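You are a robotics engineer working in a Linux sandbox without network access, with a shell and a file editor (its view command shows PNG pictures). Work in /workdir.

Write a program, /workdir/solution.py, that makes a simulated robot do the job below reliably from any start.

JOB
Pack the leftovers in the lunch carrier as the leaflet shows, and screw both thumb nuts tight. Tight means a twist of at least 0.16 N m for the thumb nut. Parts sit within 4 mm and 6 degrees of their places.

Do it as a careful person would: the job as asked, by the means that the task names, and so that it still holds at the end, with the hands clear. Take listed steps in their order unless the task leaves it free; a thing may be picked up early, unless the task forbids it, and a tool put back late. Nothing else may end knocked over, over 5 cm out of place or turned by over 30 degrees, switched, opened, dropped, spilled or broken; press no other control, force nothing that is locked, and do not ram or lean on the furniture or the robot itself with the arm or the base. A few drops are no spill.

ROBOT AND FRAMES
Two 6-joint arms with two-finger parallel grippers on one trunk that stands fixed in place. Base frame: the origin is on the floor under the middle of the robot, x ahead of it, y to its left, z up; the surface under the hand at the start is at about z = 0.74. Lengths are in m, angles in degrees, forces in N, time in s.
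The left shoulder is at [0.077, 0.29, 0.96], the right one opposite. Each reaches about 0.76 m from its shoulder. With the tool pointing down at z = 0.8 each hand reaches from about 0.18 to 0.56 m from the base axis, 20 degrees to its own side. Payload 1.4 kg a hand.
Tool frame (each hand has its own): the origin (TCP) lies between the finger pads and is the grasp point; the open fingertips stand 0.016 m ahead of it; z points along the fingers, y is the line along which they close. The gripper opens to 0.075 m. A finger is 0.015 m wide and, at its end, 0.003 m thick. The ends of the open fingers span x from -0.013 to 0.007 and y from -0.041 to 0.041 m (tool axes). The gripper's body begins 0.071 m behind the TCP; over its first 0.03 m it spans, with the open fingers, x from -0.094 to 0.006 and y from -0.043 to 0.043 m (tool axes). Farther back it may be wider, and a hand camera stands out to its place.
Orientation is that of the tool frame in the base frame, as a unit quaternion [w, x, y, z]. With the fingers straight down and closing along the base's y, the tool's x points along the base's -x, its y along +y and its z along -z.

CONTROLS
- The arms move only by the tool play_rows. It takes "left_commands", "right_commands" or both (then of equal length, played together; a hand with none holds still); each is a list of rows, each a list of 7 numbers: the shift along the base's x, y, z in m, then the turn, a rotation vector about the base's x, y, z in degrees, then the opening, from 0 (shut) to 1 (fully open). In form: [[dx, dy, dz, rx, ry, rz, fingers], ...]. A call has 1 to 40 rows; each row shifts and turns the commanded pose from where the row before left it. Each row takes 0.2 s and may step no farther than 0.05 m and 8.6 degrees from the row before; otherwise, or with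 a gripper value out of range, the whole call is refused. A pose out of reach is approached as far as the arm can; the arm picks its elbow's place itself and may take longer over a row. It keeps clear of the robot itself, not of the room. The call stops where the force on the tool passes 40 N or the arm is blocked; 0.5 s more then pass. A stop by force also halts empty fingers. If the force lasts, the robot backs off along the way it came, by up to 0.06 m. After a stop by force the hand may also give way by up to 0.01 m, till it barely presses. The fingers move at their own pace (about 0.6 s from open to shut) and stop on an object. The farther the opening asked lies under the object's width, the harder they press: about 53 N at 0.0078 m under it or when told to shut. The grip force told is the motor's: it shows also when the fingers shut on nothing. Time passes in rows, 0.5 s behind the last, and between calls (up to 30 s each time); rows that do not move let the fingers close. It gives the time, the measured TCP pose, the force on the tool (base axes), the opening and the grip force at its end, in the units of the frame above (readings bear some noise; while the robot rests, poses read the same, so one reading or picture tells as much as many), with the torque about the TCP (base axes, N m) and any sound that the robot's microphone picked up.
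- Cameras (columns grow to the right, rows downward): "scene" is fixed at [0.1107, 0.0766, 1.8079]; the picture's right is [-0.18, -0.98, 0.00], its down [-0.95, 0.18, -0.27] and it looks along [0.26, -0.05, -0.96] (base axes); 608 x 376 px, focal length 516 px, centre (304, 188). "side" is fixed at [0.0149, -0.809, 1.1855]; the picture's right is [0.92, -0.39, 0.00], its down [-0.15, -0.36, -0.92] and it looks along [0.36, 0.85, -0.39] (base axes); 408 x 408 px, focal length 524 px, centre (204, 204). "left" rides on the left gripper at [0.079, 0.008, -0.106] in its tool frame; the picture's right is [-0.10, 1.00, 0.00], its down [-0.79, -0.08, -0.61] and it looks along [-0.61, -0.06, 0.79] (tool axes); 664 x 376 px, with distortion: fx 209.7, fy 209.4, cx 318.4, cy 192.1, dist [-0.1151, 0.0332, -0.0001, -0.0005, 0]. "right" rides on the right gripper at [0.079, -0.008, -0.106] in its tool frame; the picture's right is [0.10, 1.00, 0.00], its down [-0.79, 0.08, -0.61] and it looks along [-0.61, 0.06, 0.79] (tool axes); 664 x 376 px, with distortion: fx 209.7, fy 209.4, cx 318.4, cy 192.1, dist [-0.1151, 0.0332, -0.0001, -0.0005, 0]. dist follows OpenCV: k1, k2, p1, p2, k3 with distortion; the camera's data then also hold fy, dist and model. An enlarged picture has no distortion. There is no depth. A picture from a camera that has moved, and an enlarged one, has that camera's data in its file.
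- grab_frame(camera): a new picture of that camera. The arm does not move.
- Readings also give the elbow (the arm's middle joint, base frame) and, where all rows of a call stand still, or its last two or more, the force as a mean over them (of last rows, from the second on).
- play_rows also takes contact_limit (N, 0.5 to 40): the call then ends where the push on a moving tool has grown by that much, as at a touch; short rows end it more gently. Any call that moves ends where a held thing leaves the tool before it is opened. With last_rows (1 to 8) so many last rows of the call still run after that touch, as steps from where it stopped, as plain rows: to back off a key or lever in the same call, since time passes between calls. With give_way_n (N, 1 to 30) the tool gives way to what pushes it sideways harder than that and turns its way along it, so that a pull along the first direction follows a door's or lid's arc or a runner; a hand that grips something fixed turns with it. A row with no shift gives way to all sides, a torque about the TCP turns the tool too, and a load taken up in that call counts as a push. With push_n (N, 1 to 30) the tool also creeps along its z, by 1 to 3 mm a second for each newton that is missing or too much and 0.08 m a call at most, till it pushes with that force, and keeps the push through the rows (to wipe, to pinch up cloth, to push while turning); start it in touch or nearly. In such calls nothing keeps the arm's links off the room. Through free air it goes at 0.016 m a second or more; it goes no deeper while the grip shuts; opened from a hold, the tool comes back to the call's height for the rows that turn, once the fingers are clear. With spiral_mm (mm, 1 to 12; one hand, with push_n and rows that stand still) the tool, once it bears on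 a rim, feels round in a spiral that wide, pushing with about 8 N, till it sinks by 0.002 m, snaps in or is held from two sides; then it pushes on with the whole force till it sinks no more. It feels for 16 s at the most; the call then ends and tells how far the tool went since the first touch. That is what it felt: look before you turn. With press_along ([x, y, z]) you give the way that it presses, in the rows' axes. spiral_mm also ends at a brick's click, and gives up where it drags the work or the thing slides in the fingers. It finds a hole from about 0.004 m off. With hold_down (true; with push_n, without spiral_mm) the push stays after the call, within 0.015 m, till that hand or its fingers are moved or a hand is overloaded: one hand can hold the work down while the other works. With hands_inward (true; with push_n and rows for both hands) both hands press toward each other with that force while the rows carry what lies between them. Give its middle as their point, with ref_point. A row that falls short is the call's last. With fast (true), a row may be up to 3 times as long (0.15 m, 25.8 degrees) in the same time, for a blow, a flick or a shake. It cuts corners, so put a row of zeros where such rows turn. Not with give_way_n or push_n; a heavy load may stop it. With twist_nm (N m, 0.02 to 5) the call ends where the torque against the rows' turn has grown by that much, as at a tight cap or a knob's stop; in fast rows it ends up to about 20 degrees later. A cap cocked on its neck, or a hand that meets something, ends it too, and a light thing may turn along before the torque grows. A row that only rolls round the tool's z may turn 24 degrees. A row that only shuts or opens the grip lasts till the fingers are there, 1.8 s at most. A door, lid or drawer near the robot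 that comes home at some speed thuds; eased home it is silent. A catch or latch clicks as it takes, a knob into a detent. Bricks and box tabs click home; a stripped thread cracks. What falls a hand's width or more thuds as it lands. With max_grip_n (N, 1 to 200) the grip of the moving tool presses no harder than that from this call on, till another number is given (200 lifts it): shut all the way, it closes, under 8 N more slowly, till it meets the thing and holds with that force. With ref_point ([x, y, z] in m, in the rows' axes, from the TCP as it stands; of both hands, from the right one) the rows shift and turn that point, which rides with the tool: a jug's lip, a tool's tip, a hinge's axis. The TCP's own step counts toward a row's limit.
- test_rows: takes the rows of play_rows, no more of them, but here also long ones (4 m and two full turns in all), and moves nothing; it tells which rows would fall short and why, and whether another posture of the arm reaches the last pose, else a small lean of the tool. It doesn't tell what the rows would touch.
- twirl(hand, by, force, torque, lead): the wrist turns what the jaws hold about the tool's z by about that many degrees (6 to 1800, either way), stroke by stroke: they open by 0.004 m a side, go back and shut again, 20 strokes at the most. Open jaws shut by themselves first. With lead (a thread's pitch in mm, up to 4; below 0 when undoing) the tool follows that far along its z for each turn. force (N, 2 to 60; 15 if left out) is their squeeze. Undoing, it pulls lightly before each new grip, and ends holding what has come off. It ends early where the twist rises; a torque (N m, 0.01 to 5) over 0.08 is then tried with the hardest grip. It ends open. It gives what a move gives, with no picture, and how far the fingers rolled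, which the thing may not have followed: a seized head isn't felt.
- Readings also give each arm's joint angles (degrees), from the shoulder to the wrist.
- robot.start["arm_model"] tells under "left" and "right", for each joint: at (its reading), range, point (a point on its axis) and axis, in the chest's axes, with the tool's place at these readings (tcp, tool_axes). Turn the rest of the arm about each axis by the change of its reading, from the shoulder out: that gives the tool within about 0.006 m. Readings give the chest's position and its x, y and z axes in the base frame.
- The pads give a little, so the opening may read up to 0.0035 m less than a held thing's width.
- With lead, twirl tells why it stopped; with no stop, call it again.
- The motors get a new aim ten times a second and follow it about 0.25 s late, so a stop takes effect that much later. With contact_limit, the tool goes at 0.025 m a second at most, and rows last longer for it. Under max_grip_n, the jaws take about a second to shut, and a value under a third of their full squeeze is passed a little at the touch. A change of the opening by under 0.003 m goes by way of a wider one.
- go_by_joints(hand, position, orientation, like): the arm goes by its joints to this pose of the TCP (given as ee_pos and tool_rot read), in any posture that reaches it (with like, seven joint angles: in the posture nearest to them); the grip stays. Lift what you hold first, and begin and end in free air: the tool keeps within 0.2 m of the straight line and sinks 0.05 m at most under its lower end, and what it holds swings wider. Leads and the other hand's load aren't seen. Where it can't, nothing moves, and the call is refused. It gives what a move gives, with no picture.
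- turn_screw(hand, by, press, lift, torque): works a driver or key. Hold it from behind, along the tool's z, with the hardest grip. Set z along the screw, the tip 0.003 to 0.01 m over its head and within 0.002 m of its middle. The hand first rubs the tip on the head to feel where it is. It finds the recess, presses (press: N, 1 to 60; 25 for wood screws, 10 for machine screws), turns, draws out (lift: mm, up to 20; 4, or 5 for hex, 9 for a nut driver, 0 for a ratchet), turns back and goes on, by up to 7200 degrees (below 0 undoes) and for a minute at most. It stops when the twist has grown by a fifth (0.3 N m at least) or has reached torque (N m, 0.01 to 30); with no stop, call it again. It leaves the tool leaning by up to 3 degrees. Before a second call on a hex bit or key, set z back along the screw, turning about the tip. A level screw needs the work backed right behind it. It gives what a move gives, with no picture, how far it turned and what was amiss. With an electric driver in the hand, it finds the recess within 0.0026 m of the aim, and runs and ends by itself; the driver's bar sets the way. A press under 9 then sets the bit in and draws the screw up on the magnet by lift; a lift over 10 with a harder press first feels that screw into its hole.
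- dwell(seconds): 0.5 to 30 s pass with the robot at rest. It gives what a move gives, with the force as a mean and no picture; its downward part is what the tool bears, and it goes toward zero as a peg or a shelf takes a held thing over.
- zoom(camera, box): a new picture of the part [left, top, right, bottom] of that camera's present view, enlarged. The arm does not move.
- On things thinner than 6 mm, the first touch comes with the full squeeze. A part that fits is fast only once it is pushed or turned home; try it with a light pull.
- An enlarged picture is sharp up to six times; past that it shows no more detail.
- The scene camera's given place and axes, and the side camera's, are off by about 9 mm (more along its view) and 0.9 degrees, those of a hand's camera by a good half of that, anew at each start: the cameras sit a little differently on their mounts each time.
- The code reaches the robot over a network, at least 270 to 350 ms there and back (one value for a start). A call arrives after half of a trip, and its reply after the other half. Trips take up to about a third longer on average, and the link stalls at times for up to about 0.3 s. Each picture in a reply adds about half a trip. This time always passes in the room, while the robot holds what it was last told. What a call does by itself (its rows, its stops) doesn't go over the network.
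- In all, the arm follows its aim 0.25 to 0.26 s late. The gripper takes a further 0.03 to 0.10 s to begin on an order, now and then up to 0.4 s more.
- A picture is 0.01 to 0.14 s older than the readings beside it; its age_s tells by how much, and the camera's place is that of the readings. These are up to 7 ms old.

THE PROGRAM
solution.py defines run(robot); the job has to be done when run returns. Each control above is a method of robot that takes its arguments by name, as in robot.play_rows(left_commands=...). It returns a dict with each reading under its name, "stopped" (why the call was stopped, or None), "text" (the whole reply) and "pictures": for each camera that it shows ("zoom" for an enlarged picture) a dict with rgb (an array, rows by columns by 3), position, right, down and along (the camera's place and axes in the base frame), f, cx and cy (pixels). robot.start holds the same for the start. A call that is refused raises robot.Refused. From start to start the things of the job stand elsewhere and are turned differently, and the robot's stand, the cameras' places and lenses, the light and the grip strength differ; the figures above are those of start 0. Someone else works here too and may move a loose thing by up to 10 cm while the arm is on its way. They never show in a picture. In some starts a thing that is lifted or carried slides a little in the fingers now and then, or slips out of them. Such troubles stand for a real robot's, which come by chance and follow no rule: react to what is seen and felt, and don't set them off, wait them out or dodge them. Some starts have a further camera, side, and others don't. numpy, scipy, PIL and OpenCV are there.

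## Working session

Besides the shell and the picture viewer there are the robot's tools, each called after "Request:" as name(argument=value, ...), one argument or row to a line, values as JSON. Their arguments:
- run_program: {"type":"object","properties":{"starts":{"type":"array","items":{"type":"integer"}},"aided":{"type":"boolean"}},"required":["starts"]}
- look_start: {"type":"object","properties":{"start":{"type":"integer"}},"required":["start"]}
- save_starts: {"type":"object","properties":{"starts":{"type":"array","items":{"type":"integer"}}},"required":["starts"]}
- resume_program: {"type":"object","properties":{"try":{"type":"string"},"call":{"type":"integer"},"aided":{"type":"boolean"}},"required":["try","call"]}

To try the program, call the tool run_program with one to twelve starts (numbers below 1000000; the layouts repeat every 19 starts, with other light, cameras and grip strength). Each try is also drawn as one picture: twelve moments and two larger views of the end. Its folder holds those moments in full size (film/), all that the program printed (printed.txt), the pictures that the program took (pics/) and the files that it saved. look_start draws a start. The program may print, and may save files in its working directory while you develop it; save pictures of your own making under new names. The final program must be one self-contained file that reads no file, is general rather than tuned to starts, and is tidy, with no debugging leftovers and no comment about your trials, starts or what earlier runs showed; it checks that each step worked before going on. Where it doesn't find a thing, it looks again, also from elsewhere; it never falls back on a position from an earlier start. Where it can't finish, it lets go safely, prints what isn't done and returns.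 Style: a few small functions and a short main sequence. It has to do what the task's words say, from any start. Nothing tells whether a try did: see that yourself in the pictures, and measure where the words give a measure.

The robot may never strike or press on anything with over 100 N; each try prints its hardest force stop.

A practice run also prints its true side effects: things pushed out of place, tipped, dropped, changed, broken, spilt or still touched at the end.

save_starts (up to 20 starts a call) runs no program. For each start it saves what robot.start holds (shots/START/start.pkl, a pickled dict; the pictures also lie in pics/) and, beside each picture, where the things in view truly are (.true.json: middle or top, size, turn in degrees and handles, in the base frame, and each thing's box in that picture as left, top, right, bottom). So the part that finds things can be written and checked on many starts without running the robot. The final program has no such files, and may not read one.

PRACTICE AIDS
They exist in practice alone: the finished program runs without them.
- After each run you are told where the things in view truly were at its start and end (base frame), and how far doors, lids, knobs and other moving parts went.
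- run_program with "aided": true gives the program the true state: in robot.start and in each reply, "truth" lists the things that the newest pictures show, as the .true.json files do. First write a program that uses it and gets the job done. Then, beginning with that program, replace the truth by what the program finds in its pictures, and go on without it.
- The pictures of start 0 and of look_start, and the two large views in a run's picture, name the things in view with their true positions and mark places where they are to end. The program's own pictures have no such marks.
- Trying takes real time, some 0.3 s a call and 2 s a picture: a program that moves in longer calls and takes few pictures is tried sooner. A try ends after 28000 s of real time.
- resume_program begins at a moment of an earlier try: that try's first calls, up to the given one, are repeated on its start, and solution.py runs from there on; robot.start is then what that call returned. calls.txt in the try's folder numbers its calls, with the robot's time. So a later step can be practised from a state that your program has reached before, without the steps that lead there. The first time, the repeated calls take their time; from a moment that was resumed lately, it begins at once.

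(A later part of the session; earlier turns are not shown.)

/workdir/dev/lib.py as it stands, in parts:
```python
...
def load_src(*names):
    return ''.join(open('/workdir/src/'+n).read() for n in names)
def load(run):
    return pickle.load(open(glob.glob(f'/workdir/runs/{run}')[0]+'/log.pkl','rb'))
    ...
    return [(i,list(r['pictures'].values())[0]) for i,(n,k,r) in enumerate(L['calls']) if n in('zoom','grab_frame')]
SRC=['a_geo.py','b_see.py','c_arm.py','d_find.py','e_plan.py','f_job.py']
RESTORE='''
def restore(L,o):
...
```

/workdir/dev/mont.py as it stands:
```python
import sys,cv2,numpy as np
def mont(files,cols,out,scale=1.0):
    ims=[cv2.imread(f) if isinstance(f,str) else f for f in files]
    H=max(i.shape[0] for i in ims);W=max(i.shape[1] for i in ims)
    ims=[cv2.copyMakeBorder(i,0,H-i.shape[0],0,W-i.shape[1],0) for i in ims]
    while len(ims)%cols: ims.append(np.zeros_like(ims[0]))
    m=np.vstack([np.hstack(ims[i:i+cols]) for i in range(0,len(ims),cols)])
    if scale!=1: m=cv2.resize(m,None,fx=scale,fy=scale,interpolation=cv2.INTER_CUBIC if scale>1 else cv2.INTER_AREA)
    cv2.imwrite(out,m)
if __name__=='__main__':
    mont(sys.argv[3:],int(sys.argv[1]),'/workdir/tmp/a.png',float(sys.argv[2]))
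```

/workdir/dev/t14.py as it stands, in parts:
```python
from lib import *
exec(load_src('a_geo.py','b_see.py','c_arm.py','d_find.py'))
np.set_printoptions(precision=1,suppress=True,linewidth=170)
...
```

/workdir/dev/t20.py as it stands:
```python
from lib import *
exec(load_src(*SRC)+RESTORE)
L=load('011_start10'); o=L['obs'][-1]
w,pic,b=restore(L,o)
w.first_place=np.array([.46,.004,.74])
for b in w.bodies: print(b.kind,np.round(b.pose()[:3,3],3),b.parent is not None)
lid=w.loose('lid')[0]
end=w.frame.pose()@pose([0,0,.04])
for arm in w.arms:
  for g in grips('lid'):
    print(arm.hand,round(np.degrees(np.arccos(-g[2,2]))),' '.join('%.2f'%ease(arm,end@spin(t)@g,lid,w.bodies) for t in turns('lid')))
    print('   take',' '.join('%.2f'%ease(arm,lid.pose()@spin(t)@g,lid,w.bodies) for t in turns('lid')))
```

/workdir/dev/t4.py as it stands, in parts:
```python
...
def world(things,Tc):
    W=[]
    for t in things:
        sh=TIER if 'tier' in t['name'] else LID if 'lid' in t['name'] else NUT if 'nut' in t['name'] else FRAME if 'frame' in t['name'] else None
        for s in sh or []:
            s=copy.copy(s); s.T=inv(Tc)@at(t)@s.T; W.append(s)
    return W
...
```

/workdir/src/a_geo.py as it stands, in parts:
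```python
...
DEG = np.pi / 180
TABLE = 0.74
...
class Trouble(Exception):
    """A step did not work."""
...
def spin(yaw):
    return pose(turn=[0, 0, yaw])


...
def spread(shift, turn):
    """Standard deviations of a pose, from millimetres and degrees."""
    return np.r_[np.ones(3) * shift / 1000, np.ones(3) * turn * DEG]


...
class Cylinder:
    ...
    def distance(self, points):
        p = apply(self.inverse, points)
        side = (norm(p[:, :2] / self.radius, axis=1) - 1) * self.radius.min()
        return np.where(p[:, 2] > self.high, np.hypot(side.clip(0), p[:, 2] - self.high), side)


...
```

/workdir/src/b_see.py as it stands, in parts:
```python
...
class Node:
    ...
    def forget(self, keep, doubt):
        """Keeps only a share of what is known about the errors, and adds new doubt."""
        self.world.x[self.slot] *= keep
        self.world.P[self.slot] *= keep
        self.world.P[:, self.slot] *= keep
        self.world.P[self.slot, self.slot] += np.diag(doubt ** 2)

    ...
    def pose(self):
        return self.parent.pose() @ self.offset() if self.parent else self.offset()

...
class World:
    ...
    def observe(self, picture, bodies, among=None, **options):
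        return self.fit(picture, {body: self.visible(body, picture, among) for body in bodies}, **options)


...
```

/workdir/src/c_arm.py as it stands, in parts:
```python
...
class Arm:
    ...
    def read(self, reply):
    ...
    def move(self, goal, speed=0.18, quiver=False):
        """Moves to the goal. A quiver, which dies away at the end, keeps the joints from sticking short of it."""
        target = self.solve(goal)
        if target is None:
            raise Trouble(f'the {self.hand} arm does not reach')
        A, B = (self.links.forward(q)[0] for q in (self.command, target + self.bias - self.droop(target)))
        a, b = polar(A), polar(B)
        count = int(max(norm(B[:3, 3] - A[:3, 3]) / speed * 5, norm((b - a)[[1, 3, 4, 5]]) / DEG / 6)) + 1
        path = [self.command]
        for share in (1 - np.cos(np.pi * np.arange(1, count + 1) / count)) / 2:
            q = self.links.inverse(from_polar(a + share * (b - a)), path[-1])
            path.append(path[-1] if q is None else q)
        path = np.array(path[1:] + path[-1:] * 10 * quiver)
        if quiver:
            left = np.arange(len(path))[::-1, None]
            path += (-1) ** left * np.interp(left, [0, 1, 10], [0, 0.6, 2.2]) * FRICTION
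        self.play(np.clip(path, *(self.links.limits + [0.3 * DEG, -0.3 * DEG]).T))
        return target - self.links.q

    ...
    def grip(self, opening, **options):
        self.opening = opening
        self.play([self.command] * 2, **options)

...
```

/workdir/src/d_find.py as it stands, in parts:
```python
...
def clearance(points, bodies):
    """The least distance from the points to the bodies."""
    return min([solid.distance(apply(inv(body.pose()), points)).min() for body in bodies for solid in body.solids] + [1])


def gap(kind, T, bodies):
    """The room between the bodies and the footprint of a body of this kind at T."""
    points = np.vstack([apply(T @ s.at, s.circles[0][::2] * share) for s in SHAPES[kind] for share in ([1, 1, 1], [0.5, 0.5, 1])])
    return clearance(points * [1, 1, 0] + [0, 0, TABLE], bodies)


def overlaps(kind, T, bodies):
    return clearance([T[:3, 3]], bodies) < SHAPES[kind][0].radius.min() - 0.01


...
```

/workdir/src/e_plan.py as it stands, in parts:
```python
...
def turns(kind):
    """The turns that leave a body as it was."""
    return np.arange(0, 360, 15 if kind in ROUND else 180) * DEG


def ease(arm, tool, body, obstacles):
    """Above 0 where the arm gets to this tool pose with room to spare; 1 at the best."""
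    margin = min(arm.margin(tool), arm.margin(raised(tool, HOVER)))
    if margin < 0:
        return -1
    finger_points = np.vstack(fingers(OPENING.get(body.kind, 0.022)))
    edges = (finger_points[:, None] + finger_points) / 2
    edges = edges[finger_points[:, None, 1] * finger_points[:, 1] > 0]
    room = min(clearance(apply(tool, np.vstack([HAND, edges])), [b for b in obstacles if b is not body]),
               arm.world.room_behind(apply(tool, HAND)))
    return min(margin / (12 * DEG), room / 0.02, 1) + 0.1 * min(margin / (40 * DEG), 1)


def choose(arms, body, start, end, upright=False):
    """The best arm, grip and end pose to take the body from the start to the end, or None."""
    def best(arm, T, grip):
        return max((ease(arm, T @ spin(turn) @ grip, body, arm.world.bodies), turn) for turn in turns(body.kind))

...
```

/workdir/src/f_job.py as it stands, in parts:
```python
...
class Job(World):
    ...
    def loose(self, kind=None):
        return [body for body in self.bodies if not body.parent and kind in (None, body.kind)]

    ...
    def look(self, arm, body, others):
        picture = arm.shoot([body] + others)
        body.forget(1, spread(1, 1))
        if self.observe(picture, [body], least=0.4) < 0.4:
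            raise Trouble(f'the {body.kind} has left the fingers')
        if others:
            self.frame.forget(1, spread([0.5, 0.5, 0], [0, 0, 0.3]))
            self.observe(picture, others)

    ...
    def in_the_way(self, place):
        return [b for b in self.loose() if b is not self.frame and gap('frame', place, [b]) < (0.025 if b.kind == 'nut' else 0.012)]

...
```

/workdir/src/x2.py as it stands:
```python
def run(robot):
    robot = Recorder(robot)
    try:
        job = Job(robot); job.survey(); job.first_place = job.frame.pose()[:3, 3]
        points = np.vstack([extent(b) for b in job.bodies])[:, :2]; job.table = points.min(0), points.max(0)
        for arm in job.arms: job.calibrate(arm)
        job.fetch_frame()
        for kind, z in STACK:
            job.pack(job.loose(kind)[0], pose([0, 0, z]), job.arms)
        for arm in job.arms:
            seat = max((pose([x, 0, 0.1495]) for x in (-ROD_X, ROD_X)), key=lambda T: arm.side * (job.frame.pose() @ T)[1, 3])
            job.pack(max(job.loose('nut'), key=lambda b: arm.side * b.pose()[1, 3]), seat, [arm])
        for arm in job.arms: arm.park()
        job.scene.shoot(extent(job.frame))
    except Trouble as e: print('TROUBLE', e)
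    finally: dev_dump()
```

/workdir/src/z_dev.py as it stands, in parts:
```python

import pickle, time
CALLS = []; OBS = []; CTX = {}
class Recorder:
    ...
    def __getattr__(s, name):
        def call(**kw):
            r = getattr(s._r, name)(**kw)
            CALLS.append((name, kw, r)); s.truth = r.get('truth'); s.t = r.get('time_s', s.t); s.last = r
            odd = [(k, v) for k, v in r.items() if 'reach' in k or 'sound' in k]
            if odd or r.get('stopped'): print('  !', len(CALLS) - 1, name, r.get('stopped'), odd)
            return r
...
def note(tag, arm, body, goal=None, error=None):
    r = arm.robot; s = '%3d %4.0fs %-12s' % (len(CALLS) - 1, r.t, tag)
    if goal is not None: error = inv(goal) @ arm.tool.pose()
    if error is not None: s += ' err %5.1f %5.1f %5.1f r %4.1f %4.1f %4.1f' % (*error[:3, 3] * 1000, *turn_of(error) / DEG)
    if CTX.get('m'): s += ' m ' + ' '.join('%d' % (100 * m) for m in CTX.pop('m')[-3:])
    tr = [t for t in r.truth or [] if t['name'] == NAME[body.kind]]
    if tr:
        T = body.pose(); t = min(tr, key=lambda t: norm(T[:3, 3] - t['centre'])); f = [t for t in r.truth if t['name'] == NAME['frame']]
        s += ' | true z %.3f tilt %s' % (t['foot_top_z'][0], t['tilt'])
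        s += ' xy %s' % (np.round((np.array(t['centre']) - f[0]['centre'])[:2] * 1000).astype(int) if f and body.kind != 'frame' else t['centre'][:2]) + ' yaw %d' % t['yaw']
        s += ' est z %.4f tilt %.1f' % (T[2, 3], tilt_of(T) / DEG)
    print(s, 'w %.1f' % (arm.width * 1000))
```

```bash
cd /workdir/src; python3 - <<'E'
import re
def sub(f,a,b):
    s=open(f).read(); assert a in s,(f,a); open(f,'w').write(s.replace(a,b))
sub('a_geo.py',"""        return np.where(p[:, 2] > self.high, np.hypot(side.clip(0), p[:, 2] - self.high), side)""",
"""        end = np.maximum(p[:, 2] - self.high, self.low - p[:, 2])
        return np.where(end > 0, np.hypot(side.clip(0), end), side)""")
sub('d_find.py',"return clearance(points * [1, 1, 0] + [0, 0, TABLE], bodies)","return min(clearance(points * [1, 1, 0] + [0, 0, TABLE + z], bodies) for z in (0.004, 0.013, 0.032))")
sub('d_find.py',"return clearance([T[:3, 3]], bodies) <","return clearance([T[:3, 3] + [0, 0, 0.005]], bodies) <")
sub('e_plan.py',"return max((ease(arm, T @ spin(turn) @ grip, body, arm.world.bodies), turn) for turn in turns(body.kind))",
"obstacles = [b for b in arm.world.bodies if b is not body and (not b.parent or b.kind == 'cover')]\n        return max((ease(arm, T @ spin(turn) @ grip, body, obstacles), turn) for turn in turns(body.kind))")
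sub('e_plan.py',"[b for b in obstacles if b is not body]),","obstacles),")
sub('c_arm.py',"""        count = int(max(norm(B[:3, 3] - A[:3, 3]) / speed * 5, norm((b - a)[[1, 3, 4, 5]]) / DEG / 6)) + 1
""","""        if self.load and self.load.kind == 'frame':
            speed = min(speed, 0.04)
        count = int(max(norm(B[:3, 3] - A[:3, 3]) / speed * 5, norm((b - a)[[1, 3, 4, 5]]) / DEG / 6)) + 2
""")
sub('f_job.py',"""        body.forget(1, spread(1, 1))
        if self.observe(picture, [body], least=0.4) < 0.4:
            raise Trouble(f'the {body.kind} has left the fingers')
""","""        for doubt in (spread(1, 1), spread(5, 6)):
            body.forget(1, doubt)
            if self.observe(picture, [body], least=0.55) >= 0.55:
                break
        else:
            if self.observe(picture, [body], least=0.4) < 0.4:
                raise Trouble(f'the {body.kind} has left the fingers')
""")
sub('f_job.py',"(0.025 if b.kind == 'nut' else 0.012)","(0.03 if b.kind == 'nut' else 0.018)")
sub('z_dev.py',"import pickle, time\n","import pickle, time, builtins\ndef log(*a):\n    with open('notes.txt', 'a') as f: builtins.print(*a, file=f)\n")
sub('z_dev.py',"print('  !'","log('  !'")
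sub('z_dev.py',"    print(s, 'w %.1f'","    log(s, 'w %.1f'")
s=open('f_job.py').read().replace('print(','log('); open('f_job.py','w').write(s)
sub('f_job.py',"""            log({k: v for""","""            log(reply['text']); log({k: v for""")
E
./mk.sh a_geo.py b_see.py c_arm.py d_find.py e_plan.py f_job.py z_dev.py x2.py; cd ../dev; python3 t20.py | grep -v take | tail -10 | cut -c1-150; python3 t14.py 008_start{1,2,3,10,11,12,13,15} | grep -v '^ |'
```

```text
left 10 -1.00 -1.00 -1.00 -1.00 -1.00 -1.00 -1.00 -1.00 -1.00 -1.36 -1.33 -1.32 -1.32 -1.31 -1.31 -1.30 -1.30 -1.30 -1.31 -1.31 -1.32 -1.32 -1.33 -1.3
left 20 -1.00 -1.00 -1.00 -1.00 -1.00 -1.00 -1.00 -1.00 -1.00 -1.37 -1.33 -1.32 -1.30 -1.30 -1.30 -1.30 -1.30 -1.30 -1.30 -1.30 -1.30 -1.32 -1.34 -1.3
left 0 -1.39 -1.00 -1.00 -1.00 -1.00 -1.00 -1.00 -1.00 -1.39 -1.35 -1.33 -1.34 -1.34 -1.35 -1.35 -1.35 -1.35 -1.35 -1.35 -1.35 -1.34 -1.34 -1.33 -1.35
left 30 -1.00 -1.00 -1.00 -1.00 -1.00 -1.00 -1.00 -1.00 -1.00 -1.38 -1.34 -1.31 -1.30 -1.30 -1.30 -1.30 -1.30 -1.30 -1.30 -1.30 -1.30 -1.31 -1.35 -1.3
left 40 -1.00 -1.00 -1.00 -1.00 -1.00 -1.00 -1.00 -1.00 -1.00 -1.00 -1.34 -1.29 -1.28 -1.28 -1.28 -1.28 -1.28 -1.28 -1.28 -1.28 -1.28 -1.29 -1.34 -1.0
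right 10 -1.31 -1.00 -1.00 -1.00 -1.00 -1.00 -1.00 -1.00 -1.00 -1.00 -1.00 -1.00 -1.00 -1.00 -1.38 -1.34 -1.33 -1.32 -1.32 -1.31 -1.31 -1.31 -1.31 -1.
right 20 -1.30 -1.00 -1.00 -1.00 -1.00 -1.00 -1.00 -1.00 -1.00 -1.00 -1.00 -1.00 -1.00 -1.00 -1.39 -1.35 -1.33 -1.31 -1.30 -1.30 -1.30 -1.30 -1.30 -1.
right 0 -1.35 -1.00 -1.00 -1.00 -1.00 -1.00 -1.00 -1.00 -1.00 -1.00 -1.00 -1.00 -1.00 -1.00 -1.37 -1.33 -1.34 -1.34 -1.35 -1.35 -1.36 -1.36 -1.36 -1.3
right 30 -1.30 -1.00 -1.00 -1.00 -1.00 -1.00 -1.00 -1.00 -1.00 -1.00 -1.00 -1.00 -1.00 -1.00 -1.00 -1.36 -1.33 -1.30 -1.30 -1.30 -1.30 -1.30 -1.30 -1.
right 40 -1.28 -1.00 -1.00 -1.00 -1.00 -1.00 -1.00 -1.00 -1.00 -1.00 -1.00 -1.00 -1.00 -1.00 -1.00 -1.36 -1.31 -1.28 -1.28 -1.28 -1.28 -1.28 -1.28 -1.
008_start1 8.5s [] red 14,-1/-3 yel 8,16/0 gre 8,16/0 cov 8,14/0 lid 9,15 lid 8,14 fra 8,17/3 nut 8,15 nut 8,15
     red 3,-7/-3 yel 0,11/-1 gre -3,11/0 cov 1,8/0 lid 0,7 lid 1,8 fra 0,9/2 nut -2,8 nut -2,9
008_start2 8.3s [] red 7,3/0 yel 6,2/0 gre 6,3/0 cov 4,2/-1 lid 5,2 lid 4,1 fra 5,3/0 nut 10,-3 nut 6,-3
     red 6,3/0 yel 6,1/0 gre 5,2/0 cov 4,0/0 lid 4,0 lid 4,-1 fra 6,0/-1 nut 8,-3 nut 5,-3
008_start3 8.4s [] red -9,-16/1 yel -9,-15/0 gre -9,-16/0 cov -8,-15/0 lid -8,-15 lid -7,-16 fra -9,-15/0 nut -11,-15 nut -11,-23
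     red -5,-3/-2 yel -5,-3/-1 gre -7,-4/1 cov -7,-4/0 lid -6,-4 lid -7,-4 fra -6,-4/0 nut -6,-2 nut -10,-11
008_start10 8.7s [] red 1,8/-1 yel 0,7/0 gre -1,8/1 cov -2,6/-1 lid -2,8 lid -3,8 fra -1,7/0 nut -1,8 nut 1,9
     red -2,4/0 yel -2,4/0 gre -4,5/1 cov -5,3/0 lid -5,4 lid -6,4 fra -3,4/0 nut -4,4 nut -2,6
008_start11 7.5s [] red 4,15/0 yel 4,13/0 gre 3,13/0 cov 4,11/0 lid 4,12 lid 4,11 fra 4,13/1 nut -1,20 nut 5,12
     red -1,12/0 yel 0,9/0 gre -1,10/0 cov -1,7/0 lid -1,7 lid 0,6 fra -1,8/0 nut -6,16 nut -1,7
008_start12 9.5s [] red -11,10/-1 yel -12,9/0 gre -12,9/0 cov -13,8/0 lid -14,8 lid -13,8 fra -12,8/-1 nut -12,9 nut -14,8
     red -11,8/0 yel -7,8/1 gre -9,5/1 cov -3,6/1 lid 0,4 lid -2,4 fra -5,6/1 nut -7,5 nut -2,9
008_start13 9.1s [] red -7,16/1 yel -4,14/1 gre -5,12/1 cov 0,14/1 lid 0,12 lid 2,13 fra -2,14/1 nut -3,12 nut -4,13
     red -9,7/0 yel -8,6/0 gre -9,6/1 cov -8,5/0 lid -9,5 lid -9,6 fra -8,6/0 nut -9,5 nut -9,6
008_start15 9.5s [] red -8,4/-1 yel -10,2/-1 gre -11,4/-1 cov -16,2/-1 lid -14,4 lid -18,3 fra -13,2/-1 nut -16,3 nut -10,2
     red -2,3/0 yel -3,1/0 gre -4,2/-1 cov -5,0/0 lid -5,1 lid -6,0 fra -4,1/0 nut -6,1 nut -3,1
```

```bash
cd /workdir/dev; cat > t20.py <<'E'
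from lib import *
exec(load_src(*SRC)+RESTORE)
L=load('011_start10'); o=L['obs'][-1]
w,pic,b=restore(L,o)
w.first_place=np.array([.46,.004,.74])
for lid in w.loose('lid'):
    t=time.time(); arm,grip,turn=choose(w.arms,lid,lid.pose(),w.frame.pose()@pose([0,0,.04]))
    T=w.frame.pose()@pose([0,0,.04])@spin(turn)@grip
    print(arm.hand,np.degrees(np.arccos(-grip[2,2])),np.degrees(np.arctan2(-T[0,1],T[1,1])),ease(arm,T,lid,[w.frame]),time.time()-t)
E
python3 t20.py
```

```text
right 10.000000000000012 -9.542015539258564 0.7979490437275286 3.227616786956787
right 10.000000000000012 -9.542015539258564 0.7979490437275286 3.1572983264923096
```

Request:
run_program(
  starts=[10,4,17,0,2,12],
  aided=true,
)

```text
start 10: the program ran to its end; ended at 390 s after 142 calls; force stops 0; side effects: none; picture: runs/012_start10/film.png
truly, at the start (base frame, m): carrier frame middle [0.46, 0.004, 0.821], turned -89.0 degrees; fried rice tier middle [0.515, 0.378, 0.762], turned 32.0 degrees; chicken tier middle [0.456, 0.208, 0.762], turned -87.0 degrees; broccoli tier middle [0.301, 0.25, 0.762], turned 93.0 degrees; inner lid middle [0.358, -0.155, 0.747], turned -93.0 degrees; inner lid middle [0.364, -0.353, 0.747], turned 2.0 degrees; carrier cover middle [0.482, -0.188, 0.762], turned -86.0 degrees; thumb nut middle [0.366, 0.403, 0.748], turned 49.0 degrees; thumb nut middle [0.302, -0.043, 0.748], turned 14.0 degrees; carrier leaflet middle [0.608, -0.01, 0.888], turned -90.0 degrees
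truly, at the end (base frame, m): carrier frame middle [0.386, 0.016, 0.821], turned -92.0 degrees; fried rice tier middle [0.385, 0.017, 0.772], turned -93.0 degrees; chicken tier middle [0.387, 0.016, 0.817], turned -92.0 degrees; broccoli tier middle [0.301, 0.25, 0.762], turned 93.0 degrees; inner lid middle [0.385, 0.016, 0.788], turned -80.0 degrees; inner lid middle [0.424, -0.401, 0.747], turned 2.0 degrees; carrier cover middle [0.482, -0.188, 0.762], turned -86.0 degrees; thumb nut middle [0.366, 0.403, 0.748], turned 49.0 degrees; thumb nut middle [0.302, -0.043, 0.748], turned 14.0 degrees; short log middle [0.404, -0.63, 0.754], turned -3.0 degrees; carrier leaflet middle [0.608, -0.01, 0.888], turned -90.0 degrees; window log middle [0.334, -0.76, 0.754], turned -92.0 degrees; door log middle [0.394, -0.76, 0.754], turned -87.0 degrees; window log middle [0.459, -0.76, 0.754], turned -88.0 degrees
TROUBLE the lid is not where it was

start 4: the program ran to its end; ended at 742 s after 267 calls; force stops 1, the hardest at 40 N; side effects: none; picture: runs/012_start4/film.png
truly, at the start (base frame, m): carrier frame middle [0.464, -0.01, 0.821], turned -90.0 degrees; fried rice tier middle [0.412, 0.354, 0.762], turned 163.0 degrees; chicken tier middle [0.48, 0.165, 0.762], turned -86.0 degrees; broccoli tier middle [0.355, 0.191, 0.762], turned -98.0 degrees; inner lid middle [0.34, -0.152, 0.747], turned -98.0 degrees; inner lid middle [0.407, -0.342, 0.747], turned -76.0 degrees; carrier cover middle [0.475, -0.182, 0.762], turned -86.0 degrees; thumb nut middle [0.379, -0.027, 0.748], turned 7.0 degrees; thumb nut middle [0.313, 0.032, 0.748], turned -45.0 degrees; carrier leaflet middle [0.616, -0.021, 0.888], turned -90.0 degrees
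truly, at the end (base frame, m): carrier frame middle [0.398, -0.005, 0.821], turned -92.0 degrees; fried rice tier middle [0.398, -0.005, 0.772], turned 88.0 degrees; chicken tier middle [0.398, -0.005, 0.817], turned -92.0 degrees; broccoli tier middle [0.397, -0.005, 0.863], turned -93.0 degrees; inner lid middle [0.398, -0.005, 0.788], turned -86.0 degrees; inner lid middle [0.398, -0.004, 0.834], turned 26.0 degrees; carrier cover middle [0.397, -0.005, 0.906], turned 87.0 degrees; thumb nut middle [0.413, 0.056, 0.762], turned -69.0 degrees; thumb nut middle [0.313, 0.032, 0.748], turned -45.0 degrees; carrier leaflet middle [0.616, -0.021, 0.888], turned -90.0 degrees
TROUBLE the right arm was stopped: stopped in row 6 (right hand): the force on the tool passed its limit at 40 N (the readings are from after the stop); the commanded pose is now the measured one

start 17: the program ran to its end; ended at 871 s after 293 calls; force stops 0; side effects: none; picture: runs/012_start17/film.png
truly, at the start (base frame, m): carrier frame middle [0.514, 0.04, 0.821], turned -90.0 degrees; fried rice tier middle [0.506, 0.386, 0.762], turned -170.0 degrees; chicken tier middle [0.532, 0.234, 0.762], turned -93.0 degrees; broccoli tier middle [0.39, 0.201, 0.762], turned -92.0 degrees; inner lid middle [0.4, -0.134, 0.747], turned -15.0 degrees; inner lid middle [0.548, -0.284, 0.747], turned -77.0 degrees; carrier cover middle [0.527, -0.141, 0.762], turned -91.0 degrees; thumb nut middle [0.374, 0.023, 0.748], turned 166.0 degrees; thumb nut middle [0.361, -0.226, 0.748], turned -37.0 degrees; carrier leaflet middle [0.658, 0.04, 0.888], turned -90.0 degrees; short log middle [0.454, -0.58, 0.754], turned -3.0 degrees
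truly, at the end (base frame, m): carrier frame middle [0.382, 0.019, 0.821], turned -92.0 degrees; fried rice tier middle [0.383, 0.02, 0.772], turned 88.0 degrees; chicken tier middle [0.383, 0.02, 0.817], turned -92.0 degrees; broccoli tier middle [0.383, 0.02, 0.863], turned -92.0 degrees; inner lid middle [0.382, 0.02, 0.834], turned 86.0 degrees; inner lid middle [0.383, 0.02, 0.788], turned -35.0 degrees; carrier cover middle [0.383, 0.019, 0.906], turned -92.0 degrees; thumb nut middle [0.402, 0.102, 0.753], turned 69.0 degrees; thumb nut middle [0.38, -0.041, 0.903], turned -78.0 degrees; window log middle [0.384, -0.71, 0.754], turned -92.0 degrees; short log middle [0.454, -0.58, 0.754], turned -3.0 degrees; door log middle [0.444, -0.71, 0.754], turned -87.0 degrees; window log middle [0.509, -0.71, 0.754], turned -88.0 degrees

start 0: the program ran to its end; ended at 274 s after 99 calls; force stops 0; side effects: none; picture: runs/012_start0/film.png
truly, at the start (base frame, m): carrier frame middle [0.464, -0.01, 0.821], turned -90.0 degrees; fried rice tier middle [0.415, 0.344, 0.762], turned -118.0 degrees; chicken tier middle [0.481, 0.159, 0.762], turned -85.0 degrees; broccoli tier middle [0.354, 0.155, 0.762], turned -96.0 degrees; inner lid middle [0.329, -0.133, 0.747], turned -153.0 degrees; inner lid middle [0.435, -0.341, 0.747], turned -47.0 degrees; carrier cover middle [0.468, -0.17, 0.762], turned -93.0 degrees; thumb nut middle [0.315, 0.007, 0.748], turned -41.0 degrees; thumb nut middle [0.372, 0.045, 0.748], turned -174.0 degrees; carrier leaflet middle [0.613, -0.014, 0.888], turned -89.0 degrees
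truly, at the end (base frame, m): carrier frame middle [0.41, 0.008, 0.821], turned -91.0 degrees; fried rice tier middle [0.41, 0.008, 0.772], turned 88.0 degrees; chicken tier middle [0.481, 0.159, 0.762], turned -85.0 degrees; broccoli tier middle [0.354, 0.155, 0.762], turned -96.0 degrees; inner lid middle [0.329, -0.133, 0.747], turned -153.0 degrees; inner lid middle [0.368, -0.391, 0.747], turned -39.0 degrees; carrier cover middle [0.468, -0.17, 0.762], turned -93.0 degrees; thumb nut middle [0.315, 0.007, 0.748], turned -41.0 degrees; thumb nut middle [0.312, 0.056, 0.748], turned 141.0 degrees; short log middle [0.404, -0.63, 0.754], turned -3.0 degrees; carrier leaflet middle [0.613, -0.014, 0.888], turned -89.0 degrees; window log middle [0.459, -0.76, 0.754], turned -88.0 degrees; door log middle [0.394, -0.76, 0.754], turned -87.0 degrees; window log middle [0.334, -0.76, 0.754], turned -92.0 degrees
TROUBLE the lid is not where it was

start 2: the program ran to its end; ended at 426 s after 153 calls; force stops 0; side effects: none; picture: runs/012_start2/film.png
truly, at the start (base frame, m): carrier frame middle [0.47, 0.037, 0.821], turned -89.0 degrees; fried rice tier middle [0.472, 0.434, 0.762], turned -82.0 degrees; chicken tier middle [0.532, 0.215, 0.762], turned -88.0 degrees; broccoli tier middle [0.389, 0.2, 0.762], turned -95.0 degrees; inner lid middle [0.392, -0.122, 0.747], turned 82.0 degrees; inner lid middle [0.387, -0.33, 0.747], turned -57.0 degrees; carrier cover middle [0.515, -0.128, 0.762], turned -94.0 degrees; thumb nut middle [0.562, 0.353, 0.748], turned 74.0 degrees; thumb nut middle [0.377, 0.361, 0.748], turned 114.0 degrees; carrier leaflet middle [0.664, 0.06, 0.888], turned -89.0 degrees
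truly, at the end (base frame, m): carrier frame middle [0.374, 0.028, 0.821], turned -92.0 degrees; fried rice tier middle [0.374, 0.028, 0.772], turned 88.0 degrees; chicken tier middle [0.375, 0.028, 0.817], turned -92.0 degrees; broccoli tier middle [0.468, 0.2, 0.762], turned -96.0 degrees; inner lid middle [0.374, 0.028, 0.788], turned 111.0 degrees; inner lid middle [0.376, 0.028, 0.834], turned 46.0 degrees; carrier cover middle [0.515, -0.128, 0.762], turned -94.0 degrees; thumb nut middle [0.562, 0.353, 0.748], turned 74.0 degrees; thumb nut middle [0.377, 0.361, 0.748], turned 114.0 degrees; carrier leaflet middle [0.664, 0.06, 0.888], turned -89.0 degrees; window log middle [0.384, -0.71, 0.754], turned -92.0 degrees; short log middle [0.454, -0.58, 0.754], turned -3.0 degrees; door log middle [0.444, -0.71, 0.754], turned -87.0 degrees
TROUBLE the green tier is not where it was

start 12: the program ran to its end; ended at 210 s after 74 calls; force stops 0; side effects: none; picture: runs/012_start12/film.png
truly, at the start (base frame, m): carrier frame middle [0.464, 0.09, 0.821], turned -90.0 degrees; fried rice tier middle [0.478, 0.448, 0.762], turned 72.0 degrees; chicken tier middle [0.482, 0.265, 0.762], turned -88.0 degrees; broccoli tier middle [0.351, 0.277, 0.762], turned -98.0 degrees; inner lid middle [0.344, -0.087, 0.747], turned -88.0 degrees; inner lid middle [0.372, -0.285, 0.747], turned 105.0 degrees; carrier cover middle [0.472, -0.071, 0.762], turned -90.0 degrees; thumb nut middle [0.302, 0.166, 0.748], turned -65.0 degrees; thumb nut middle [0.604, -0.183, 0.748], turned 156.0 degrees; carrier leaflet middle [0.61, 0.086, 0.888], turned -90.0 degrees
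truly, at the end (base frame, m): carrier frame middle [0.379, 0.051, 0.821], turned -94.0 degrees; fried rice tier middle [0.379, 0.052, 0.772], turned -94.0 degrees; chicken tier middle [0.482, 0.265, 0.762], turned -88.0 degrees; broccoli tier middle [0.351, 0.277, 0.762], turned -98.0 degrees; inner lid middle [0.344, -0.087, 0.747], turned -88.0 degrees; inner lid middle [0.343, -0.338, 0.747], turned 104.0 degrees; carrier cover middle [0.472, -0.071, 0.762], turned -90.0 degrees; thumb nut middle [0.302, 0.166, 0.748], turned -65.0 degrees; thumb nut middle [0.604, -0.183, 0.748], turned 156.0 degrees; short log middle [0.404, -0.53, 0.754], turned -3.0 degrees; door log middle [0.394, -0.66, 0.754], turned -87.0 degrees; window log middle [0.334, -0.66, 0.754], turned -92.0 degrees; window log middle [0.459, -0.66, 0.754], turned -88.0 degrees; carrier leaflet middle [0.61, 0.086, 0.888], turned -90.0 degrees
TROUBLE the lid is not where it was
```

```bash
cd /workdir; sed -n '/^pack cover/,$p' runs/012_start17/notes.txt | cut -c1-420
```

```text
pack cover right [0.    0.    0.036] 20
213  574s at grip      err   0.3  -1.0   0.4 r  0.1 -0.1 -0.1 m 76 76 | true z 0.740 tilt 0 xy [ 145 -161] yaw -91 est z 0.7400 tilt 0.0 w 40.6
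216  577s lifted       err  -0.3  -0.1   0.5 r -0.1 -0.0 -0.1 m 75 | true z 0.756 tilt 1 xy [ 142 -162] yaw -91 est z 0.7587 tilt 1.0 w 14.1
220  585s align 0.034  err   0.3  -1.4  -0.2 r  0.2  0.1 -0.3 m 76 74 | true z 0.918 tilt 1 xy [1 1] yaw -92 est z 0.9197 tilt 0.3 w 14.1
222  589s align 0.026  err  -0.7   0.3  -0.1 r  0.0  0.1  0.0 m 76 74 | true z 0.910 tilt 1 xy [-1  0] yaw -92 est z 0.9117 tilt 0.3 w 14.1
224  594s down 0.005   err  -0.1  -0.6   1.0 r -0.2  0.1 -0.3 m 73 69 | true z 0.889 tilt 1 xy [0 1] yaw -92 est z 0.8918 tilt 0.4 w 14.1
226  598s down 0.005   err  -0.2  -0.5  -0.0 r -0.1  0.0  0.1 m 74 71 | true z 0.888 tilt 1 xy [0 0] yaw -92 est z 0.8908 tilt 0.3 w 14.1
227  602s down         err  -0.5  -0.3  -0.7 r  0.1 -0.1 -0.2 | true z 0.884 tilt 0 xy [0 0] yaw -92 est z 0.8851 tilt 0.1 w 14.1
230  605s released     err  -0.3  -0.1  -1.2 r  0.3 -0.2  0.0 m 76 | true z 0.884 tilt 0 xy [0 0] yaw -92 est z 0.8847 tilt 0.3 w 40.2
pack nut left [0.    0.    0.018] 0
238  635s at grip      err  -0.4  -0.3  -0.8 r -0.1 -0.1  0.0 m 79 78 | true z 0.740 tilt 0 xy [ 80 125] yaw -104 est z 0.7404 tilt 0.4 w 50.2
241  638s lifted       err  -2.0  -0.5  -1.0 r -0.4 -0.5 -0.0 m 79 | true z 0.759 tilt 1 xy [ 78 126] yaw -99 est z 0.7600 tilt 1.4 w 23.0
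245  646s align 0.028  err  -1.6   0.7  -1.5 r -0.2 -0.0  0.2 m 75 70 | true z 0.919 tilt 1 xy [ 2 60] yaw -117 est z 0.9181 tilt 0.4 w 23.0
247  649s align 0.021  err  -0.6  -0.5   0.4 r  0.4 -0.3 -0.1 m 74 72 | true z 0.913 tilt 1 xy [ 3 61] yaw -117 est z 0.9121 tilt 0.3 w 23.0
249  654s on tip       err  -0.0   0.4   9.8 r -0.1 -0.2 -0.1 m 71 70 | true z 0.903 tilt 1 xy [ 2 62] yaw -117 est z 0.9010 tilt 0.3 w 23.0
  ! 250 twirl the grip shut on nothing []
time_s: 673.5
left_ee_pos: [0.386, 0.0838, 0.9172]
left_tool_rot: [0.014, 0.973, 0.232, -0.009]
left_wrist_force: [-1.5, 0.3, -0.5]
left_mean force: [-0.48, -0.11, 0.09]
left_ft_torque: [0.05, -0.04, -0.01]
left_width: 0.0051
left_gripper_force: 21.9
left_joint angles: [38.6, 22.5, 0.0, 91.6, 65.3, 88.2, -114.6]
left_elbow: [0.1537, 0.2219, 1.2046]
right_ee_pos: [0.1552, -0.5338, 0.9653]
right_tool_rot: [0.099, 0.487, 0.865, -0.066]
right_wrist_force: [-0.4, 0.7, -0.5]
right_mean force: [0.06, 0.1, 0.01]
right_ft_torque: [0.01, -0.01, -0.01]
right_width: 0.0402
right_gripper_force: 0.0
right_joint angles: [-67.0, -7.4, 0.0, 114.0, 59.7, 89.1, -8.1]
right_elbow: [0.0569, -0.287, 1.2206]
chest position: [-0.0, 0.0002, 0.9601]
chest axes: [[1.0, 0.0, 0.0], [0.0, 1.0, 0.0], [0.0, 0.0, 1.0]]
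heard: thud
fingers rolled: 40.0
strokes: 1
stopped: the grip shut on nothing
{'stopped': 'the grip shut on nothing', 'time_s': 673.5, 'left_wrist_force': [-1.5, 0.3, -0.5], 'left_mean force': [-0.48, -0.11, 0.09], 'left_ft_torque': [0.05, -0.04, -0.01], 'left_width': 0.0051, 'left_gripper_force': 21.9, 'left_joint angles': [38.6, 22.5, 0.0, 91.6, 65.3, 88.2, -114.6], 'heard': 'thud', 'fingers rolled': 40.0, 'strokes': 1}
251  674s twirled      err  -0.7  -0.3   6.0 r -1.1 -0.1 -62.3 m 29 | true z 0.739 tilt 154 xy [19 81] yaw 70 est z 0.8972 tilt 1.2 w 5.1
  ! 252 twirl the arm has no room for the strokes []
time_s: 697.8
left_ee_pos: [0.3824, 0.0809, 0.9058]
left_tool_rot: [0.01, 0.979, 0.204, -0.011]
left_wrist_force: [1.8, -1.1, 0.7]
left_ft_torque: [-0.07, 0.09, 0.06]
left_width: 0.0059
left_gripper_force: 21.2
left_joint angles: [39.2, 22.7, 0.0, 93.9, 63.3, 88.3, -117.3]
left_elbow: [0.1516, 0.2231, 1.2012]
right_ee_pos: [0.1552, -0.5338, 0.9653]
right_tool_rot: [0.099, 0.488, 0.865, -0.066]
right_wrist_force: [-0.1, 0.4, 0.1]
right_ft_torque: [0.01, 0.01, 0.01]
right_width: 0.0402
right_gripper_force: 0.2
right_joint angles: [-67.0, -7.4, 0.0, 114.0, 59.7, 89.1, -8.1]
right_elbow: [0.0569, -0.287, 1.2206]
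chest position: [-0.0, 0.0002, 0.9601]
chest axes: [[1.0, 0.0, 0.0], [0.0, 1.0, 0.0], [0.0, 0.0, 1.0]]
fingers rolled: 3.0
strokes: 3
stopped: the arm has no room for the strokes
{'stopped': 'the arm has no room for the strokes', 'time_s': 697.8, 'left_wrist_force': [1.8, -1.1, 0.7], 'left_ft_torque': [-0.07, 0.09, 0.06], 'left_width': 0.0059, 'left_gripper_force': 21.2, 'left_joint angles': [39.2, 22.7, 0.0, 93.9, 63.3, 88.3, -117.3], 'fingers rolled': 3.0, 'strokes': 3}
253  698s twirled      err   3.4   1.3   6.1 r -1.2 -0.1 -62.3 m 38 | true z 0.739 tilt 154 xy [19 81] yaw 70 est z 0.8972 tilt 1.3 w 5.9
  ! 254 twirl the arm has no room for the strokes []
time_s: 721.2
left_ee_pos: [0.3837, 0.0813, 0.9056]
left_tool_rot: [0.003, 0.979, 0.202, -0.003]
left_wrist_force: [4.9, -1.4, 1.4]
left_ft_torque: [-0.05, 0.13, 0.1]
left_width: 0.0059
left_gripper_force: 21.2
left_joint angles: [39.6, 22.9, 0.0, 93.9, 63.2, 89.5, -117.2]
left_elbow: [0.1531, 0.222, 1.2051]
right_ee_pos: [0.1552, -0.5339, 0.9653]
right_tool_rot: [0.099, 0.488, 0.865, -0.066]
right_wrist_force: [0.1, 0.0, 0.2]
right_ft_torque: [0.01, 0.01, -0.04]
right_width: 0.0402
right_gripper_force: 0.0
right_joint angles: [-67.0, -7.4, 0.0, 114.0, 59.7, 89.1, -8.1]
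right_elbow: [0.0569, -0.287, 1.2206]
chest position: [-0.0, 0.0002, 0.9601]
chest axes: [[1.0, 0.0, 0.0], [0.0, 1.0, 0.0], [0.0, 0.0, 1.0]]
fingers rolled: 3.0
strokes: 3
stopped: the arm has no room for the strokes
{'stopped': 'the arm has no room for the strokes', 'time_s': 721.2, 'left_wrist_force': [4.9, -1.4, 1.4], 'left_ft_torque': [-0.05, 0.13, 0.1], 'left_width': 0.0059, 'left_gripper_force': 21.2, 'left_joint angles': [39.6, 22.9, 0.0, 93.9, 63.2, 89.5, -117.2], 'fingers rolled': 3.0, 'strokes': 3}
255  721s twirled      err   3.4   1.3   6.1 r -1.2 -0.1 -62.3 m 26 | true z 0.739 tilt 154 xy [20 81] yaw 70 est z 0.8972 tilt 1.3 w 5.9
  ! 256 twirl the arm has no room for the strokes []
time_s: 756.9
left_ee_pos: [0.3851, 0.0818, 0.9059]
left_tool_rot: [-0.001, 0.98, 0.199, 0.0]
left_wrist_force: [2.3, -0.1, 0.8]
left_ft_torque: [-0.05, 0.06, 0.01]
left_width: 0.0059
left_gripper_force: 21.1
left_joint angles: [39.6, 23.1, 0.0, 93.6, 63.3, 90.0, -117.6]
left_elbow: [0.1548, 0.2216, 1.203]
right_ee_pos: [0.1551, -0.5339, 0.9653]
right_tool_rot: [0.099, 0.488, 0.865, -0.066]
right_wrist_force: [-0.7, -0.1, 1.2]
right_ft_torque: [0.01, 0.07, 0.01]
right_width: 0.0402
right_gripper_force: 0.0
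right_joint angles: [-67.0, -7.4, 0.0, 114.0, 59.7, 89.1, -8.1]
right_elbow: [0.0569, -0.287, 1.2206]
chest position: [-0.0, 0.0002, 0.9601]
chest axes: [[1.0, 0.0, 0.0], [0.0, 1.0, 0.0], [0.0, 0.0, 1.0]]
fingers rolled: 3.0
strokes: 3
stopped: the arm has no room for the strokes
{'stopped': 'the arm has no room for the strokes', 'time_s': 756.9, 'left_wrist_force': [2.3, -0.1, 0.8], 'left_ft_torque': [-0.05, 0.06, 0.01], 'left_width': 0.0059, 'left_gripper_force': 21.1, 'left_joint angles': [39.6, 23.1, 0.0, 93.6, 63.3, 90.0, -117.6], 'fingers rolled': 3.0, 'strokes': 3}
257  757s twirled      err   2.1   0.5   5.9 r -1.1 -0.1 -62.3 m 33 | true z 0.739 tilt 154 xy [20 82] yaw 69 est z 0.8970 tilt 1.2 w 5.9
pack nut right [0.    0.    0.018] 0
266  789s at grip      err  -0.8   0.9  -0.5 r -0.2 -0.2 -0.3 m 83 82 | true z 0.740 tilt 0 xy [ -21 -246] yaw -37 est z 0.7400 tilt 0.0 w 50.3
269  792s lifted       err   0.2  -0.1  -1.5 r -0.2  0.6 -0.3 m 87 | true z 0.763 tilt 1 xy [ -24 -247] yaw -37 est z 0.7635 tilt 1.3 w 23.2
273  804s align 0.028  err   2.2   2.1  -1.6 r  0.1  0.2  0.2 m 79 71 | true z 0.919 tilt 0 xy [ -4 -59] yaw 66 est z 0.9184 tilt 0.4 w 23.2
275  808s align 0.028  err   1.6  -0.5  -0.3 r  0.0 -0.1  0.3 m 79 71 | true z 0.921 tilt 0 xy [ -2 -60] yaw 66 est z 0.9197 tilt 0.1 w 23.2
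278  815s align 0.021  err   0.9  -1.0   0.0 r -0.2  0.0  0.0 m 75 70 | true z 0.913 tilt 0 xy [ -1 -60] yaw 66 est z 0.9121 tilt 0.3 w 23.2
280  818s align 0.021  err   1.1  -0.0   0.6 r -0.3 -0.1  0.2 m 68 71 | true z 0.914 tilt 0 xy [ -2 -60] yaw 66 est z 0.9127 tilt 0.3 w 23.2
282  823s on tip       err   1.0  -0.2   2.9 r -0.4 -0.3  0.0 m 77 73 | true z 0.895 tilt 0 xy [ -2 -59] yaw 66 est z 0.8945 tilt 0.4 w 23.2
  ! 283 twirl the grip shut on nothing []
time_s: 850.1
left_ee_pos: [0.1532, 0.5266, 0.9605]
left_tool_rot: [0.072, -0.501, 0.862, 0.044]
left_wrist_force: [-0.5, 0.3, -0.3]
left_mean force: [-0.07, 0.02, 0.13]
left_ft_torque: [0.0, -0.02, 0.01]
left_width: 0.0445
left_gripper_force: 0.1
left_joint angles: [-67.1, -5.2, 0.0, 113.1, 62.4, 89.0, -6.7]
left_elbow: [0.0622, 0.2969, 1.2223]
right_ee_pos: [0.3813, -0.0528, 0.9015]
right_tool_rot: [-0.002, 0.679, 0.734, -0.009]
right_wrist_force: [2.7, 0.4, 0.9]
right_mean force: [0.42, -0.86, 0.07]
right_ft_torque: [-0.08, 0.04, 0.0]
right_width: 0.0
right_gripper_force: 34.9
right_joint angles: [32.1, 27.2, 0.0, 88.6, 65.3, 90.1, 117.6]
right_elbow: [0.1782, -0.2232, 1.1961]
chest position: [-0.0, 0.0002, 0.9601]
chest axes: [[1.0, 0.0, 0.0], [0.0, 1.0, 0.0], [0.0, 0.0, 1.0]]
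fingers rolled: 151.0
strokes: 3
stopped: the grip shut on nothing
{'stopped': 'the grip shut on nothing', 'time_s': 850.1, 'right_wrist_force': [2.7, 0.4, 0.9], 'right_mean force': [0.42, -0.86, 0.07], 'right_ft_torque': [-0.08, 0.04, 0.0], 'right_width': 0.0, 'right_gripper_force': 34.9, 'right_joint angles': [32.1, 27.2, 0.0, 88.6, 65.3, 90.1, 117.6], 'fingers rolled': 151.0, 'strokes': 3}
284  850s twirled      err -18.4   4.9 -15.5 r -2.1  6.7 -173.3 m 34 | true z 0.895 tilt 0 xy [ -2 -60] yaw -78 est z 0.8760 tilt 4.6 w 0.0
  ! 285 twirl the jaws are shut, and hold nothing []
time_s: 853.0
left_ee_pos: [0.1532, 0.5266, 0.9605]
left_tool_rot: [0.072, -0.501, 0.862, 0.044]
left_wrist_force: [0.3, 0.1, 0.2]
left_mean force: [0.22, 0.0, -0.07]
left_ft_torque: [0.0, -0.04, -0.02]
left_width: 0.0445
left_gripper_force: 0.2
left_joint angles: [-67.1, -5.2, 0.0, 113.1, 62.4, 89.0, -6.7]
left_elbow: [0.0622, 0.2969, 1.2223]
right_ee_pos: [0.3812, -0.0528, 0.9014]
right_tool_rot: [-0.002, 0.679, 0.734, -0.01]
right_wrist_force: [1.5, -0.3, 0.4]
right_mean force: [1.31, 0.28, 0.76]
right_ft_torque: [-0.05, -0.01, 0.03]
right_width: 0.0
right_gripper_force: 33.6
right_joint angles: [32.1, 27.2, 0.0, 88.6, 65.3, 90.1, 117.6]
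right_elbow: [0.1782, -0.2232, 1.1961]
chest position: [-0.0, 0.0002, 0.9601]
chest axes: [[1.0, 0.0, 0.0], [0.0, 1.0, 0.0], [0.0, 0.0, 1.0]]
fingers rolled: 0.0
strokes: 0
stopped: the jaws are shut, and hold nothing
{'stopped': 'the jaws are shut, and hold nothing', 'time_s': 853.0, 'right_wrist_force': [1.5, -0.3, 0.4], 'right_mean force': [1.31, 0.28, 0.76], 'right_ft_torque': [-0.05, -0.01, 0.03], 'right_width': 0.0, 'right_gripper_force': 33.6, 'right_joint angles': [32.1, 27.2, 0.0, 88.6, 65.3, 90.1, 117.6], 'fingers rolled': 0.0, 'strokes': 0}
286  853s twirled      err -17.1   4.9 -16.1 r -2.3  6.5 -173.3 m 53 | true z 0.895 tilt 0 xy [ -2 -60] yaw -78 est z 0.8754 tilt 4.6 w 0.0
  ! 287 twirl the jaws are shut, and hold nothing []
time_s: 855.9
left_ee_pos: [0.1532, 0.5266, 0.9605]
left_tool_rot: [0.072, -0.501, 0.862, 0.044]
left_wrist_force: [-0.2, -0.3, 0.4]
left_mean force: [-0.15, -0.08, 0.24]
left_ft_torque: [0.0, 0.0, 0.01]
left_width: 0.0445
left_gripper_force: 0.1
left_joint angles: [-67.1, -5.2, 0.0, 113.1, 62.4, 89.0, -6.7]
left_elbow: [0.0622, 0.2969, 1.2223]
right_ee_pos: [0.3811, -0.0527, 0.9014]
right_tool_rot: [-0.002, 0.678, 0.735, -0.01]
right_wrist_force: [1.7, 0.1, 0.0]
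right_mean force: [1.35, 0.3, 0.27]
right_ft_torque: [-0.06, 0.02, 0.0]
right_width: 0.0
right_gripper_force: 33.6
right_joint angles: [32.1, 27.2, 0.0, 88.6, 65.3, 90.1, 117.6]
right_elbow: [0.1782, -0.2232, 1.1961]
chest position: [-0.0, 0.0002, 0.9601]
chest axes: [[1.0, 0.0, 0.0], [0.0, 1.0, 0.0], [0.0, 0.0, 1.0]]
fingers rolled: 0.0
strokes: 0
stopped: the jaws are shut, and hold nothing
{'stopped': 'the jaws are shut, and hold nothing', 'time_s': 855.9, 'right_wrist_force': [1.7, 0.1, 0.0], 'right_mean force': [1.35, 0.3, 0.27], 'right_ft_torque': [-0.06, 0.02, 0.0], 'right_width': 0.0, 'right_gripper_force': 33.6, 'right_joint angles': [32.1, 27.2, 0.0, 88.6, 65.3, 90.1, 117.6], 'fingers rolled': 0.0, 'strokes': 0}
288  856s twirled      err -16.8   4.7 -16.3 r -2.3  6.5 -173.3 m 53 | true z 0.895 tilt 0 xy [ -2 -60] yaw -78 est z 0.8752 tilt 4.6 w 0.0
  ! 289 twirl the jaws are shut, and hold nothing []
time_s: 858.8
left_ee_pos: [0.1532, 0.5266, 0.9605]
left_tool_rot: [0.072, -0.501, 0.862, 0.044]
left_wrist_force: [-0.1, -0.3, -0.2]
left_mean force: [-0.04, 0.13, 0.04]
left_ft_torque: [-0.01, 0.01, 0.01]
left_width: 0.0445
left_gripper_force: 0.1
left_joint angles: [-67.1, -5.2, 0.0, 113.1, 62.4, 89.0, -6.7]
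left_elbow: [0.0622, 0.2969, 1.2223]
right_ee_pos: [0.381, -0.0526, 0.9013]
right_tool_rot: [-0.002, 0.678, 0.735, -0.01]
right_wrist_force: [0.6, 0.7, -0.1]
right_mean force: [1.17, 0.4, 0.48]
right_ft_torque: [-0.1, 0.04, 0.0]
right_width: 0.0
right_gripper_force: 34.2
right_joint angles: [32.1, 27.2, 0.0, 88.6, 65.3, 90.0, 117.6]
right_elbow: [0.1782, -0.2232, 1.1961]
chest position: [-0.0, 0.0002, 0.9601]
chest axes: [[1.0, 0.0, 0.0], [0.0, 1.0, 0.0], [0.0, 0.0, 1.0]]
fingers rolled: 0.0
strokes: 0
stopped: the jaws are shut, and hold nothing
{'stopped': 'the jaws are shut, and hold nothing', 'time_s': 858.8, 'right_wrist_force': [0.6, 0.7, -0.1], 'right_mean force': [1.17, 0.4, 0.48], 'right_ft_torque': [-0.1, 0.04, 0.0], 'right_width': 0.0, 'right_gripper_force': 34.2, 'right_joint angles': [32.1, 27.2, 0.0, 88.6, 65.3, 90.0, 117.6], 'fingers rolled': 0.0, 'strokes': 0}
290  859s twirled      err -16.7   4.7 -16.3 r -2.4  6.4 -173.3 m 51 | true z 0.895 tilt 0 xy [ -2 -60] yaw -78 est z 0.8752 tilt 4.5 w 0.0
```

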